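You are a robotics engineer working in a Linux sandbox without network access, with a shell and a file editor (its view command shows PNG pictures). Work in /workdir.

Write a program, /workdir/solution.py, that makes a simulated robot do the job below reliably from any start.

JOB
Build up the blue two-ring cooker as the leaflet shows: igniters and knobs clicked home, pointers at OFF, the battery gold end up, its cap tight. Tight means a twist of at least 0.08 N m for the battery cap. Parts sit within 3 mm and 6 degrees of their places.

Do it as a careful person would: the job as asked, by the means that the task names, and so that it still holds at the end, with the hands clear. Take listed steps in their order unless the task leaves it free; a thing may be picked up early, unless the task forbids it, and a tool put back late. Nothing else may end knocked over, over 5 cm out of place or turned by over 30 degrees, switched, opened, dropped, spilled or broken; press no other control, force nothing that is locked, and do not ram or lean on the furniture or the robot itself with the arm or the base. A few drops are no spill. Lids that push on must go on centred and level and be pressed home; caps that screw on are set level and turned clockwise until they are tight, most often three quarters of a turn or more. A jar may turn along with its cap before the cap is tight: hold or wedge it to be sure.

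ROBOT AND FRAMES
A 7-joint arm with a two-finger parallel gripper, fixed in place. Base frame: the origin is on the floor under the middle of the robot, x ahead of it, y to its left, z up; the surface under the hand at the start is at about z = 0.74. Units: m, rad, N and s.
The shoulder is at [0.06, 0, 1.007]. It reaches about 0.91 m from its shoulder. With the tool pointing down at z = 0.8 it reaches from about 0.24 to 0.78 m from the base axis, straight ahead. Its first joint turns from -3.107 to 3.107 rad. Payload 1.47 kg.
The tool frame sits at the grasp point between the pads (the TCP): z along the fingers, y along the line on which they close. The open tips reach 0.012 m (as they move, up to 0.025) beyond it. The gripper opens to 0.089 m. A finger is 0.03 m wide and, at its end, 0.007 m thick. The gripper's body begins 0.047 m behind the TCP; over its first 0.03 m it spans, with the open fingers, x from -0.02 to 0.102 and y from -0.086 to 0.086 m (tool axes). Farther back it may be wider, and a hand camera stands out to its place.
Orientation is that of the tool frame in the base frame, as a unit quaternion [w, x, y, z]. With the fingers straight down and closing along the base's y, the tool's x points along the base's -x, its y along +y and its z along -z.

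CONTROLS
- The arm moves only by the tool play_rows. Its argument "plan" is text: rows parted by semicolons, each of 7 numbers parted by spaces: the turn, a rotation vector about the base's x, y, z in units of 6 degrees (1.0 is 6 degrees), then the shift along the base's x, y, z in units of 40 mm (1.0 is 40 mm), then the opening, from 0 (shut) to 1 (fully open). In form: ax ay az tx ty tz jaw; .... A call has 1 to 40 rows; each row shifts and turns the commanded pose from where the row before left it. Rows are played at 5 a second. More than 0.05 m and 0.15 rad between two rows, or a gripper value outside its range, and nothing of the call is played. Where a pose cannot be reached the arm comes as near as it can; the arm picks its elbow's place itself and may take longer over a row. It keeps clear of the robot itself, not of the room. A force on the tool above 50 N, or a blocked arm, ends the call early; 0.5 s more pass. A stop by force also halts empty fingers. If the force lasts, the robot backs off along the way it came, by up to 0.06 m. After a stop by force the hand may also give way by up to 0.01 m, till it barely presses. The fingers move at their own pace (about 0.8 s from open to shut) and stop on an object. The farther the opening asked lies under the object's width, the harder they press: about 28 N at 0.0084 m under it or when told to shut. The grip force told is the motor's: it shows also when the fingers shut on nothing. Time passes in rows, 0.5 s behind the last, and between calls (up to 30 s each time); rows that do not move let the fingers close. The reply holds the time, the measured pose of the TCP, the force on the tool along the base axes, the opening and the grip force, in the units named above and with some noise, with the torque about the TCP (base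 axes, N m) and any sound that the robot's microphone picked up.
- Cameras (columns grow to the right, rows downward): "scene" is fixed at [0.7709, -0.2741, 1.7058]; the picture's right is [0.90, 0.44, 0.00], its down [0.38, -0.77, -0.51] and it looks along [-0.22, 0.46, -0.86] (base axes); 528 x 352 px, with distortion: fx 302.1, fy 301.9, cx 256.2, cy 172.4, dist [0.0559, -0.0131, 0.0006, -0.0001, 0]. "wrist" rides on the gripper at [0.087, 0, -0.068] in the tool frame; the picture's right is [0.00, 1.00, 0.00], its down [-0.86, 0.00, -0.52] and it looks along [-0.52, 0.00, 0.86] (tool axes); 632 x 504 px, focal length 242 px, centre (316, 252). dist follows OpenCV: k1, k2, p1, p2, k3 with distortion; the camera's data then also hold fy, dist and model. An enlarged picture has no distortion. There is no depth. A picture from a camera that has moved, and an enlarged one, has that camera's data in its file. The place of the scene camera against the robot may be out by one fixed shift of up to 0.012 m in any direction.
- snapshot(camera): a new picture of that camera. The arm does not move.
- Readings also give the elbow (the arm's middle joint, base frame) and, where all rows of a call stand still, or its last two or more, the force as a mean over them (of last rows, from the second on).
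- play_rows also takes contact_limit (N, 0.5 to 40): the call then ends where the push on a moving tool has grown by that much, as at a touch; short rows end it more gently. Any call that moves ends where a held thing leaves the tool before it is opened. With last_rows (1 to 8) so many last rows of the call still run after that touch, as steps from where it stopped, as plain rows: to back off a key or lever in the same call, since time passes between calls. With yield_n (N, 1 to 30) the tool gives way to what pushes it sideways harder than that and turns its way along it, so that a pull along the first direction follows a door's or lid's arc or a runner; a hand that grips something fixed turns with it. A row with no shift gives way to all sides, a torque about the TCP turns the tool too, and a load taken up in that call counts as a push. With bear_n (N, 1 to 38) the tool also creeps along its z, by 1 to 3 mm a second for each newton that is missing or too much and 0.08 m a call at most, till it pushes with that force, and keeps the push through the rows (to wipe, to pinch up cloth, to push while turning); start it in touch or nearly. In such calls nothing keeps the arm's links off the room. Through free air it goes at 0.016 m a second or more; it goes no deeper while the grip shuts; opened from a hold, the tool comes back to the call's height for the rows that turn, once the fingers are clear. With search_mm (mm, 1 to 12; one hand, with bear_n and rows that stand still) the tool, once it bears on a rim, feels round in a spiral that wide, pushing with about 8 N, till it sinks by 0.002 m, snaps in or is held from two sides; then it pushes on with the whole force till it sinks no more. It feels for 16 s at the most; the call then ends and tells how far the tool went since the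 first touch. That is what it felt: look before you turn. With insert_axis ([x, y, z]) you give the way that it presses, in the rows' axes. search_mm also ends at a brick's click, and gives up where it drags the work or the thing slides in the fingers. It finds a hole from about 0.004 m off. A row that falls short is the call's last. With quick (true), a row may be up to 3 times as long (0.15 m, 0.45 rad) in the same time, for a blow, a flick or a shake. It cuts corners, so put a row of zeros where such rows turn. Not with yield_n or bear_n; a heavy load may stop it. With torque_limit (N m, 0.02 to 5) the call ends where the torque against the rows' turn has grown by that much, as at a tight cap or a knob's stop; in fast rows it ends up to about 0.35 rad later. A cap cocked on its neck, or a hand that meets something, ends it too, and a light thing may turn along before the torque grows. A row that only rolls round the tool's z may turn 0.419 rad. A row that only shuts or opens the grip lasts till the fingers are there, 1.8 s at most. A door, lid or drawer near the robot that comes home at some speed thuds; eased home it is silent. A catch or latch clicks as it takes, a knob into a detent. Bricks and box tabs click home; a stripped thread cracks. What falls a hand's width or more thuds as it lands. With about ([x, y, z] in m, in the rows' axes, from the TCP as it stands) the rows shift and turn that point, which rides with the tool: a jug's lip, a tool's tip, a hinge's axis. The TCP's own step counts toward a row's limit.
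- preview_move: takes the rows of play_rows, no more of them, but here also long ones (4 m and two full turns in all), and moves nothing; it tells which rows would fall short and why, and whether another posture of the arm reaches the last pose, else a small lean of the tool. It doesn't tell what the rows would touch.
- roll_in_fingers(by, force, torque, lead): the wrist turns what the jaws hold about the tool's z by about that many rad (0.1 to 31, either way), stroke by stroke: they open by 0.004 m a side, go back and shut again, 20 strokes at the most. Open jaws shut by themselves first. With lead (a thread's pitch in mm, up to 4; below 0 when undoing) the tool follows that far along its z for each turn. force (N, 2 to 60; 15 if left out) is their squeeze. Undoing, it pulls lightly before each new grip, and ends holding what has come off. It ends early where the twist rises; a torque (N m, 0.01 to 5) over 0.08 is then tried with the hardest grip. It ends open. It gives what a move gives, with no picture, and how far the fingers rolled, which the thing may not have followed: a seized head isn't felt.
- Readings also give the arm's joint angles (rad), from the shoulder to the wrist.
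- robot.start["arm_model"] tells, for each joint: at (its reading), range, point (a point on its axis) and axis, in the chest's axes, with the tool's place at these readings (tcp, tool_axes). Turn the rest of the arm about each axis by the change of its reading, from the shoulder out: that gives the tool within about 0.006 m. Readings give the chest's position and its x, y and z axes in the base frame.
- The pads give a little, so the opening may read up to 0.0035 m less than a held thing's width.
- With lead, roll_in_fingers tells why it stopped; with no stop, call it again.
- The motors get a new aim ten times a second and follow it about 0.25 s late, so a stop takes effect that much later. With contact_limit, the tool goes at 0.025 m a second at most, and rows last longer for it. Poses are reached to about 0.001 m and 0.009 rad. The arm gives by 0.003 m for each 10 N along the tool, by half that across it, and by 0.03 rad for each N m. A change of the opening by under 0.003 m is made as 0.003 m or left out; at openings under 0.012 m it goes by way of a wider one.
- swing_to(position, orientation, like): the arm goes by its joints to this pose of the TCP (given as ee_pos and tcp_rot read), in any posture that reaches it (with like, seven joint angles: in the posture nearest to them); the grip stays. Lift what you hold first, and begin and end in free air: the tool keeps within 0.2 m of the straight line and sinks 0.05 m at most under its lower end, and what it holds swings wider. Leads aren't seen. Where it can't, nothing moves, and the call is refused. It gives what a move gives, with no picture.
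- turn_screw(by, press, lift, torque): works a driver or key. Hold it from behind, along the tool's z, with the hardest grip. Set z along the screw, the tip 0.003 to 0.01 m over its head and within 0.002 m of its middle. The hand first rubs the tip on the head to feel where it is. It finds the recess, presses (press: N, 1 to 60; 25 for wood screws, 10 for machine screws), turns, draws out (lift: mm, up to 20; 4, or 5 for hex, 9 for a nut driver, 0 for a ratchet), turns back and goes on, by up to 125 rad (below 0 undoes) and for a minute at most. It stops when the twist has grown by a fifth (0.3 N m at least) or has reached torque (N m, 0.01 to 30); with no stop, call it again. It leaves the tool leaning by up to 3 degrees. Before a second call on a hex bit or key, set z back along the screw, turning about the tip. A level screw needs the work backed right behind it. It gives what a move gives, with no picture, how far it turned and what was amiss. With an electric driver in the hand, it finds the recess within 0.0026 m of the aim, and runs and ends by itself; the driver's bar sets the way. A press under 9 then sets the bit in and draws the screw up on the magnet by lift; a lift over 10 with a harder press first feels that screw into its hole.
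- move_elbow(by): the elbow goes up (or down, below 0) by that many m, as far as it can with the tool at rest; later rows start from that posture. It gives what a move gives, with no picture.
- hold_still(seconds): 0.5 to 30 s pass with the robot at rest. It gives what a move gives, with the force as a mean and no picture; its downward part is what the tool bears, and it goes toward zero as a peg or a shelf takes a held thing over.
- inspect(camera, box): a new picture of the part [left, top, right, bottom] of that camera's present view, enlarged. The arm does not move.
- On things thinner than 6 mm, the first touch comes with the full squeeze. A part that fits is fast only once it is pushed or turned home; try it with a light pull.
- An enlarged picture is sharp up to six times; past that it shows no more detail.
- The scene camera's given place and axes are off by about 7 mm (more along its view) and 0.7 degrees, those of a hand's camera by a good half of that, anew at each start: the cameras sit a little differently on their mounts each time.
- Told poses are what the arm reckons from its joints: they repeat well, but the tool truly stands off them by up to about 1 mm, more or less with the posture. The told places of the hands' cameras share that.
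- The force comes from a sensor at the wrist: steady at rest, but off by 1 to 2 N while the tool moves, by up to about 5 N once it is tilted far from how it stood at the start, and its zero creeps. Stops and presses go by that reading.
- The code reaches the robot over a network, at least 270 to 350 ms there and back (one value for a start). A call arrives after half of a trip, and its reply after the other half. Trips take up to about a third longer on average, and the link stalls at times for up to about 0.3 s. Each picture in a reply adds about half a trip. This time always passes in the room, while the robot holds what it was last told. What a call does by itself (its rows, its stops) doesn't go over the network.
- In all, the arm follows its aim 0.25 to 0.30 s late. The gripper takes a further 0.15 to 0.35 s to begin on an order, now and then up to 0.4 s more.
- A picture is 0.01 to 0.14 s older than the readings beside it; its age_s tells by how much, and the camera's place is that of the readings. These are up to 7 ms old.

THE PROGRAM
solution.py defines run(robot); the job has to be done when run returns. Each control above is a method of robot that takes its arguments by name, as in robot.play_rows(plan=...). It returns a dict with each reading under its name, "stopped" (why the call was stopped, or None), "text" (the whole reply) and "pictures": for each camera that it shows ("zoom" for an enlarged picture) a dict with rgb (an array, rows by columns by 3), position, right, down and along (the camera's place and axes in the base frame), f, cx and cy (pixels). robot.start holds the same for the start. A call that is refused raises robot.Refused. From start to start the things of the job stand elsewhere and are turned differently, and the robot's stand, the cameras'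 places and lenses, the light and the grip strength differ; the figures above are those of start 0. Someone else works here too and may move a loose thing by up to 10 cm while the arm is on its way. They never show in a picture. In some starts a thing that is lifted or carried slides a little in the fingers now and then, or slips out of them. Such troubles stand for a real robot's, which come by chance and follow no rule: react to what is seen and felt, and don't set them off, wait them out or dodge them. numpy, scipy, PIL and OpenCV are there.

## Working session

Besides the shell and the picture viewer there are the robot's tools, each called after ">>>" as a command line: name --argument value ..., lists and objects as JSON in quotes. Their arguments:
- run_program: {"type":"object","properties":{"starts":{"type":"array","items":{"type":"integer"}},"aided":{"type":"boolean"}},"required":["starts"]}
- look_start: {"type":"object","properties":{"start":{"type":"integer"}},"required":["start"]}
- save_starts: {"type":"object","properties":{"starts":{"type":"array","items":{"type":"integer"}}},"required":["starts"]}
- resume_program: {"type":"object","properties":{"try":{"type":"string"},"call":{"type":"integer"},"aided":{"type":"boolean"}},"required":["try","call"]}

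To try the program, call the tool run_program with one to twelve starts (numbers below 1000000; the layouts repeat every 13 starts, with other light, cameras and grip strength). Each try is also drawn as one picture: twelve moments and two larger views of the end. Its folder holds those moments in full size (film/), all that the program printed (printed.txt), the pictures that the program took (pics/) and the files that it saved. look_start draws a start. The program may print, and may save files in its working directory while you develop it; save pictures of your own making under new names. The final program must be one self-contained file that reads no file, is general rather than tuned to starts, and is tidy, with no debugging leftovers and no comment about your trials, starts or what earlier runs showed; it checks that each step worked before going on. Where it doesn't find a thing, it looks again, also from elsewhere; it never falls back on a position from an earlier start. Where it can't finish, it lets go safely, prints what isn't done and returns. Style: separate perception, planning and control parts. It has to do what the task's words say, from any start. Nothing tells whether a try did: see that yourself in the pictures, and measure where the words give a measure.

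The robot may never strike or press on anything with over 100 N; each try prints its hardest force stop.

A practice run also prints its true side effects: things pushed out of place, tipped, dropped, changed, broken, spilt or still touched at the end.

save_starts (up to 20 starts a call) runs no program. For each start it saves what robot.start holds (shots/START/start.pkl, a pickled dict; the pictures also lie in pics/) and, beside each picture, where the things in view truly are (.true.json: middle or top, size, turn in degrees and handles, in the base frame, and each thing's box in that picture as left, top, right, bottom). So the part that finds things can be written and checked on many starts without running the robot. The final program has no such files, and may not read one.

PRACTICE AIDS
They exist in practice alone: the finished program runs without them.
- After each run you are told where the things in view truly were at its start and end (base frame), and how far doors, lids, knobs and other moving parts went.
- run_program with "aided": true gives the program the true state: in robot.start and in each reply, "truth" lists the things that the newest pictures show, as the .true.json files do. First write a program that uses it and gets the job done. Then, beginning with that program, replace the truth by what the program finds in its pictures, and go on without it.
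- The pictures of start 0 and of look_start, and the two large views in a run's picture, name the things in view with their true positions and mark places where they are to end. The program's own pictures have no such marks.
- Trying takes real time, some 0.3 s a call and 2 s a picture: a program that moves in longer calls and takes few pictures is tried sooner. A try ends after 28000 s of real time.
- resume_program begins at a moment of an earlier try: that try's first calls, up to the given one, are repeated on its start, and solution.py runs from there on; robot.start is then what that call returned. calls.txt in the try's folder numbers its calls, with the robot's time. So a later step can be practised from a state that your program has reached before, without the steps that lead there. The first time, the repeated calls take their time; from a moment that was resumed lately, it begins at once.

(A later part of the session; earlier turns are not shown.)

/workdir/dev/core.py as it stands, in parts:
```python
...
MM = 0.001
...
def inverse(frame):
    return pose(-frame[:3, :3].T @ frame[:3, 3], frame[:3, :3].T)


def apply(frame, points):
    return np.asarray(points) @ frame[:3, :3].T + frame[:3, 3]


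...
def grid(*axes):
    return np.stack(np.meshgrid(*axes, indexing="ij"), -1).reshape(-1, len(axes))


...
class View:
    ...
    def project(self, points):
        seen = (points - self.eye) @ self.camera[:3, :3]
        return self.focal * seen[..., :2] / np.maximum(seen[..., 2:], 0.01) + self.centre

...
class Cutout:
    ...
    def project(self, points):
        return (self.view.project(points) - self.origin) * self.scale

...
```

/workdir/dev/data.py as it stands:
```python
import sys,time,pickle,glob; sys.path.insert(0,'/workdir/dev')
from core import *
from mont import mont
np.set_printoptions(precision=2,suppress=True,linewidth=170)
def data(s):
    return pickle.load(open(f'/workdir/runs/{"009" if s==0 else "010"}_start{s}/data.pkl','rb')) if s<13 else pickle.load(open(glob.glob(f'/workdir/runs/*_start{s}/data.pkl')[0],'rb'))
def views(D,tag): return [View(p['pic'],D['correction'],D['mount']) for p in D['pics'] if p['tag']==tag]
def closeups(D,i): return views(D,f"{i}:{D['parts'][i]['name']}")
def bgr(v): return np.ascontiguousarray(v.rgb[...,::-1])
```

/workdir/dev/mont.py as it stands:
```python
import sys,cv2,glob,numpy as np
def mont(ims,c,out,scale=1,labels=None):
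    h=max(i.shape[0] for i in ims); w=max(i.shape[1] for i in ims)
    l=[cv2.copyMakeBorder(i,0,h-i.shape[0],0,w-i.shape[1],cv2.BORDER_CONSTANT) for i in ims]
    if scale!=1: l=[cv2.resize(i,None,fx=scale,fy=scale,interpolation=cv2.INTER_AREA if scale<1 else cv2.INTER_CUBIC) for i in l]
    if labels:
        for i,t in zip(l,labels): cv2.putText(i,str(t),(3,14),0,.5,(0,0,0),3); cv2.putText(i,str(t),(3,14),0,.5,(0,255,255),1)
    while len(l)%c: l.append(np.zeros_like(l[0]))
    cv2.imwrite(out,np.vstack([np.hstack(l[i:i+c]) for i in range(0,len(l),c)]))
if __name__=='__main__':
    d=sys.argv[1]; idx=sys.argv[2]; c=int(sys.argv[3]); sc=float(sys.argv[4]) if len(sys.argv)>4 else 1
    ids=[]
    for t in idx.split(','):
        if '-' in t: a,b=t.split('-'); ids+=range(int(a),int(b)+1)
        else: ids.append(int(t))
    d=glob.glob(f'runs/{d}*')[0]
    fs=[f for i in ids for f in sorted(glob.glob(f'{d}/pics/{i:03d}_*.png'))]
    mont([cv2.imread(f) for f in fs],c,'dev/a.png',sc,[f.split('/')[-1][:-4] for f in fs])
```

View /workdir/dev/a.png

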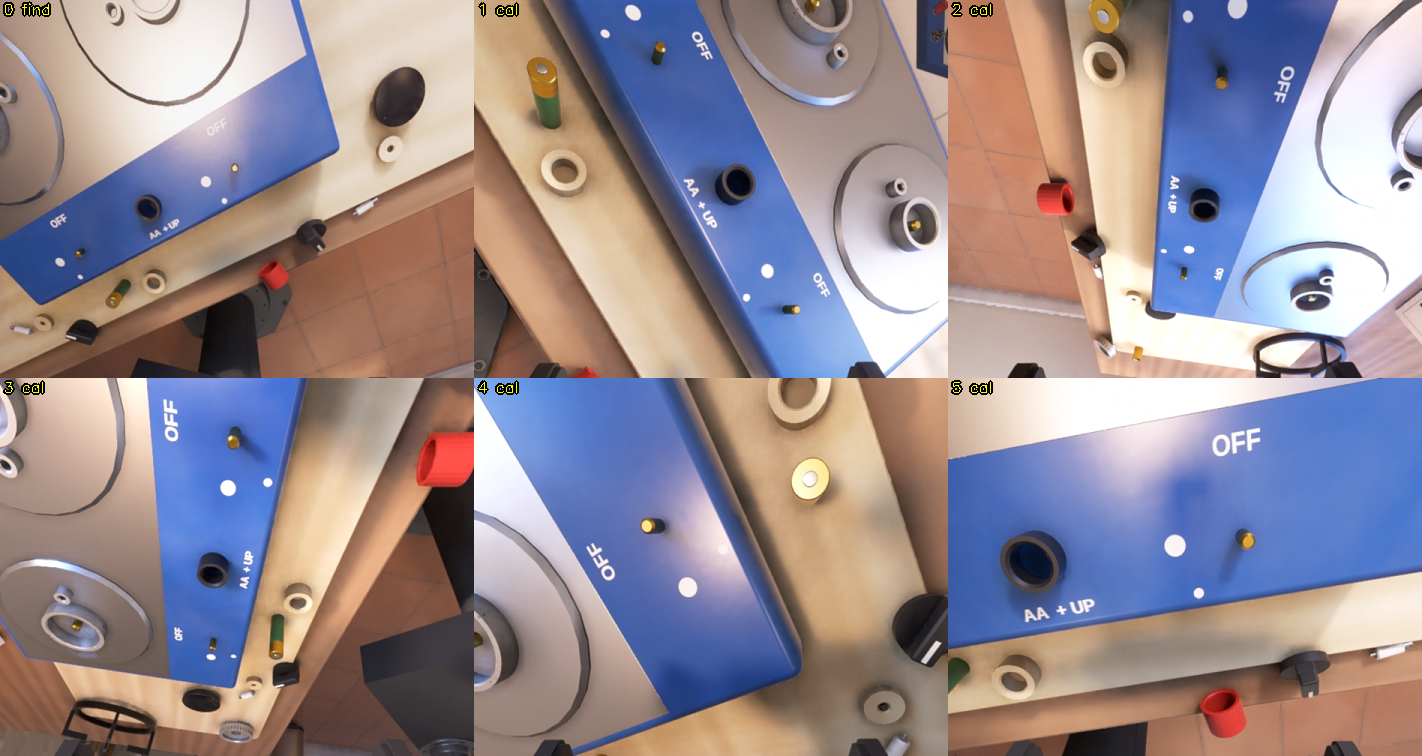

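View /workdir/dev/b.png

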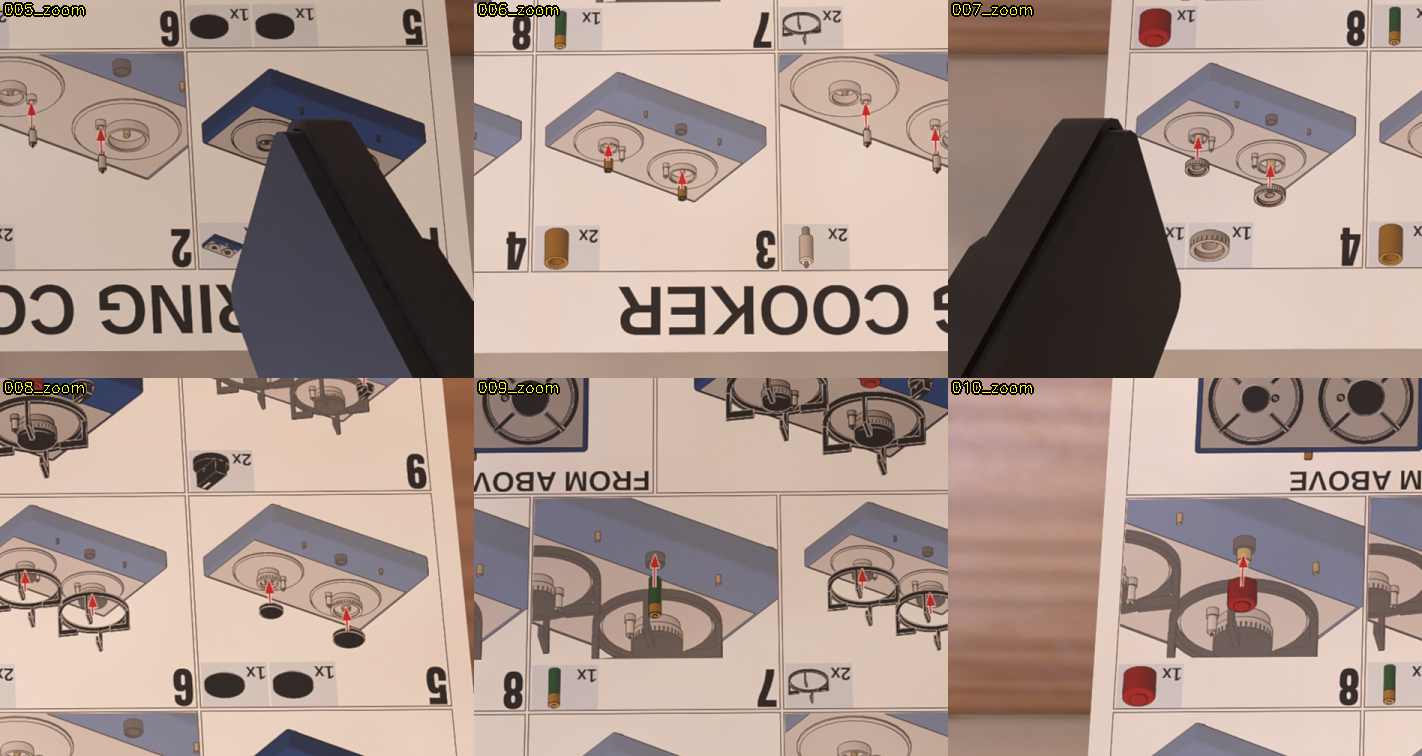

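```bash
cd /workdir && python3 - <<'E'
import sys; sys.path.insert(0,'/workdir/dev')
from data import *
import json
for s in range(13):
    D=data(s); C=inverse(D['cooker']); o=[]
    seen=set()
    for t in D['truth']:
        if t['name'] in seen: continue
        if not any(k in t['name'] for k in ('tube','burner','support','batter','igniter','knob','cooker','board','leaflet')):
            seen.add(t['name']); o.append((t['name'],(apply(C,t['centre'])*1000).round().tolist()[:2],(np.array(t['size'])*1000).round().tolist()))
    print(s,(apply(C,[0,0,0])*1000).round()[:2],o)
D=data(1); ims=[]
for v in views(D,'find')+views(D,'cal')[:1]+views(D,'survey')[1:2]+views(D,'survey')[8:9]:
    xs=np.arange(-200,200,.6); ys=np.arange(230,-50,-.6)
    P=apply(D['cooker'],grid(xs,ys,[1.0]).reshape(len(xs),len(ys),3).transpose(1,0,2)*MM)
    im=cv2.remap(bgr(v),v.project(P).astype(np.float32),None,cv2.INTER_LINEAR)
    for y in (-30,0,40,50,200): cv2.line(im,(0,int((230-y)/.6)),(667,int((230-y)/.6)),(0,255,0),1) 
    for x in (-170,-160,160,170): cv2.line(im,(int((x+200)/.6),0),(int((x+200)/.6),500),(0,255,0),1)
    ims.append(im)
mont(ims,2,'dev/a.png')
E
```

```text
Traceback (most recent call last):
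  File "<stdin>", line 10, in <module>
KeyError: 'size'
```

View /workdir/dev/a.png

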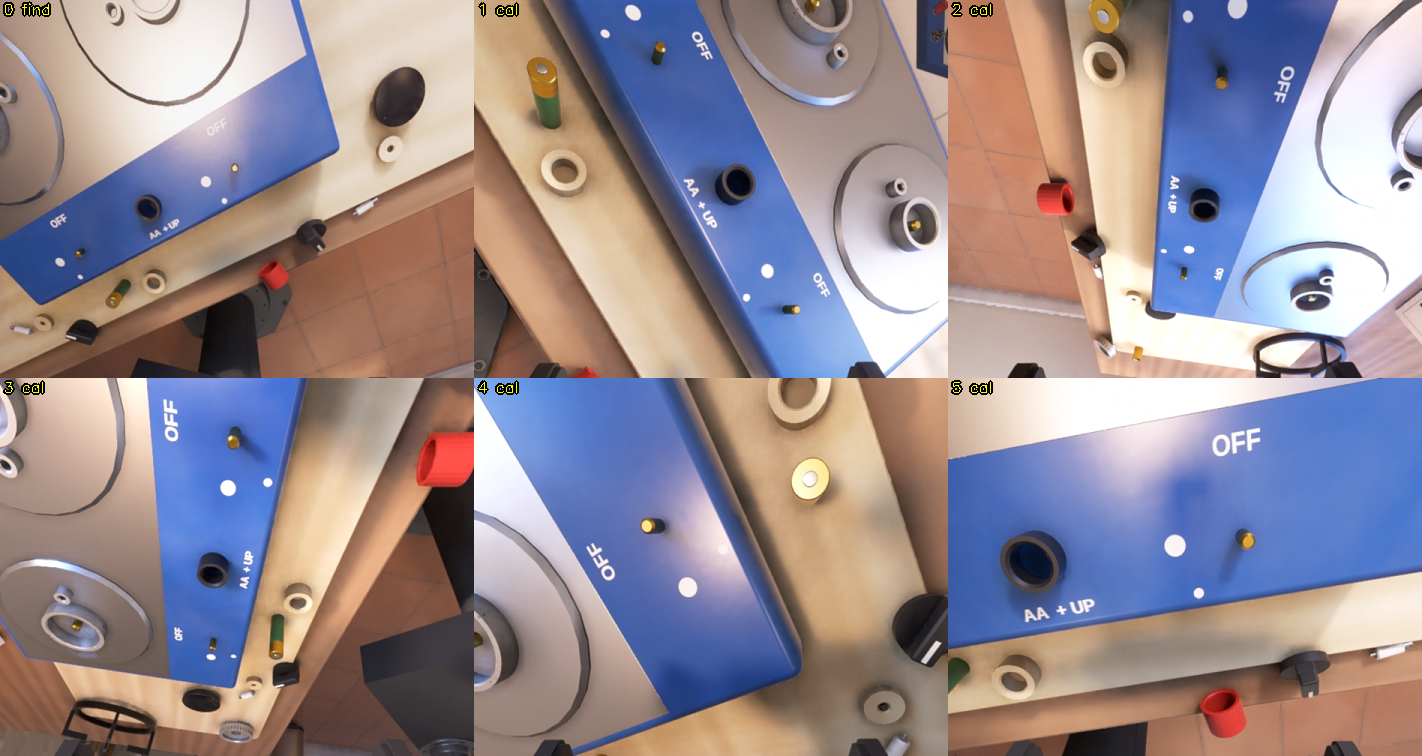

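```bash
cd /workdir && cat > dev/o1.py <<'E'
import sys; sys.path.insert(0,'/workdir/dev')
from data import *
for s in range(13):
    D=data(s); C=inverse(D['cooker']); o=[]
    seen=set()
    for t in D['truth']:
        if t['name'] in seen: continue
        if not any(k in t['name'] for k in ('tube','burner','support','batter','igniter','knob','cooker','board','leaflet')):
            seen.add(t['name']); o.append((t['name'],(apply(C,t['centre'])*1000).round().astype(int).tolist(),(np.array(t.get('size',[0]))*1000).round().astype(int).tolist()))
    print(s,(apply(C,[0,0,0])*1000).round()[:2],o)
D=data(1); ims=[]
for v in views(D,'find')+views(D,'survey')[8:9]:
    xs=np.arange(-200,200,.6); ys=np.arange(230,-50,-.6)
    P=apply(D['cooker'],grid(xs,ys,[1.0]).reshape(len(xs),len(ys),3).transpose(1,0,2)*MM)
    im=cv2.remap(bgr(v),v.project(P).astype(np.float32),None,cv2.INTER_LINEAR)
    for y in (-30,0,40,50,200): cv2.line(im,(0,int((230-y)/.6)),(667,int((230-y)/.6)),(0,255,0),1) 
    for x in (-170,-160,160,170): cv2.line(im,(int((x+200)/.6),0),(int((x+200)/.6),500),(0,255,0),1)
    ims.append(im)
mont(ims,2,'dev/a.png')
E
python3 dev/o1.py
```

```text
0 [-218. -473.] [('red checked napkin', [805, 226, -44], [0])]
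1 [-171. -472.] [('pepper pot', [685, 31, -32], [38, 38, 66]), ('salt pot', [764, 31, -32], [38, 38, 66])]
2 [-170. -523.] [('pepper pot', [685, 32, -32], [38, 38, 66]), ('salt pot', [766, 32, -32], [38, 38, 66])]
3 [-220. -422.] [('pepper pot', [685, 33, -32], [38, 38, 66]), ('salt pot', [765, 32, -32], [38, 38, 66])]
4 [-121. -523.] []
5 [-119. -522.] [('pepper pot', [685, 35, -32], [38, 38, 66]), ('salt pot', [764, 35, -32], [38, 38, 66])]
6 [ -71. -372.] [('pepper pot', [685, 32, -31], [38, 38, 66]), ('salt pot', [765, 32, -31], [38, 38, 66])]
7 [-269. -523.] [('pepper pot', [686, 33, -32], [38, 38, 66]), ('salt pot', [765, 33, -32], [38, 38, 66])]
8 [-170. -422.] [('pepper pot', [684, 34, -32], [38, 38, 66]), ('salt pot', [764, 34, -32], [38, 38, 66])]
9 [-170. -472.] [('pepper pot', [684, 35, -32], [38, 38, 66]), ('salt pot', [764, 34, -32], [38, 38, 66])]
10 [-172. -371.] []
11 [-170. -422.] [('pepper pot', [685, 33, -31], [38, 38, 66]), ('salt pot', [765, 33, -31], [38, 38, 66])]
12 [-220. -522.] [('pepper pot', [684, 33, -33], [38, 38, 66])]
```

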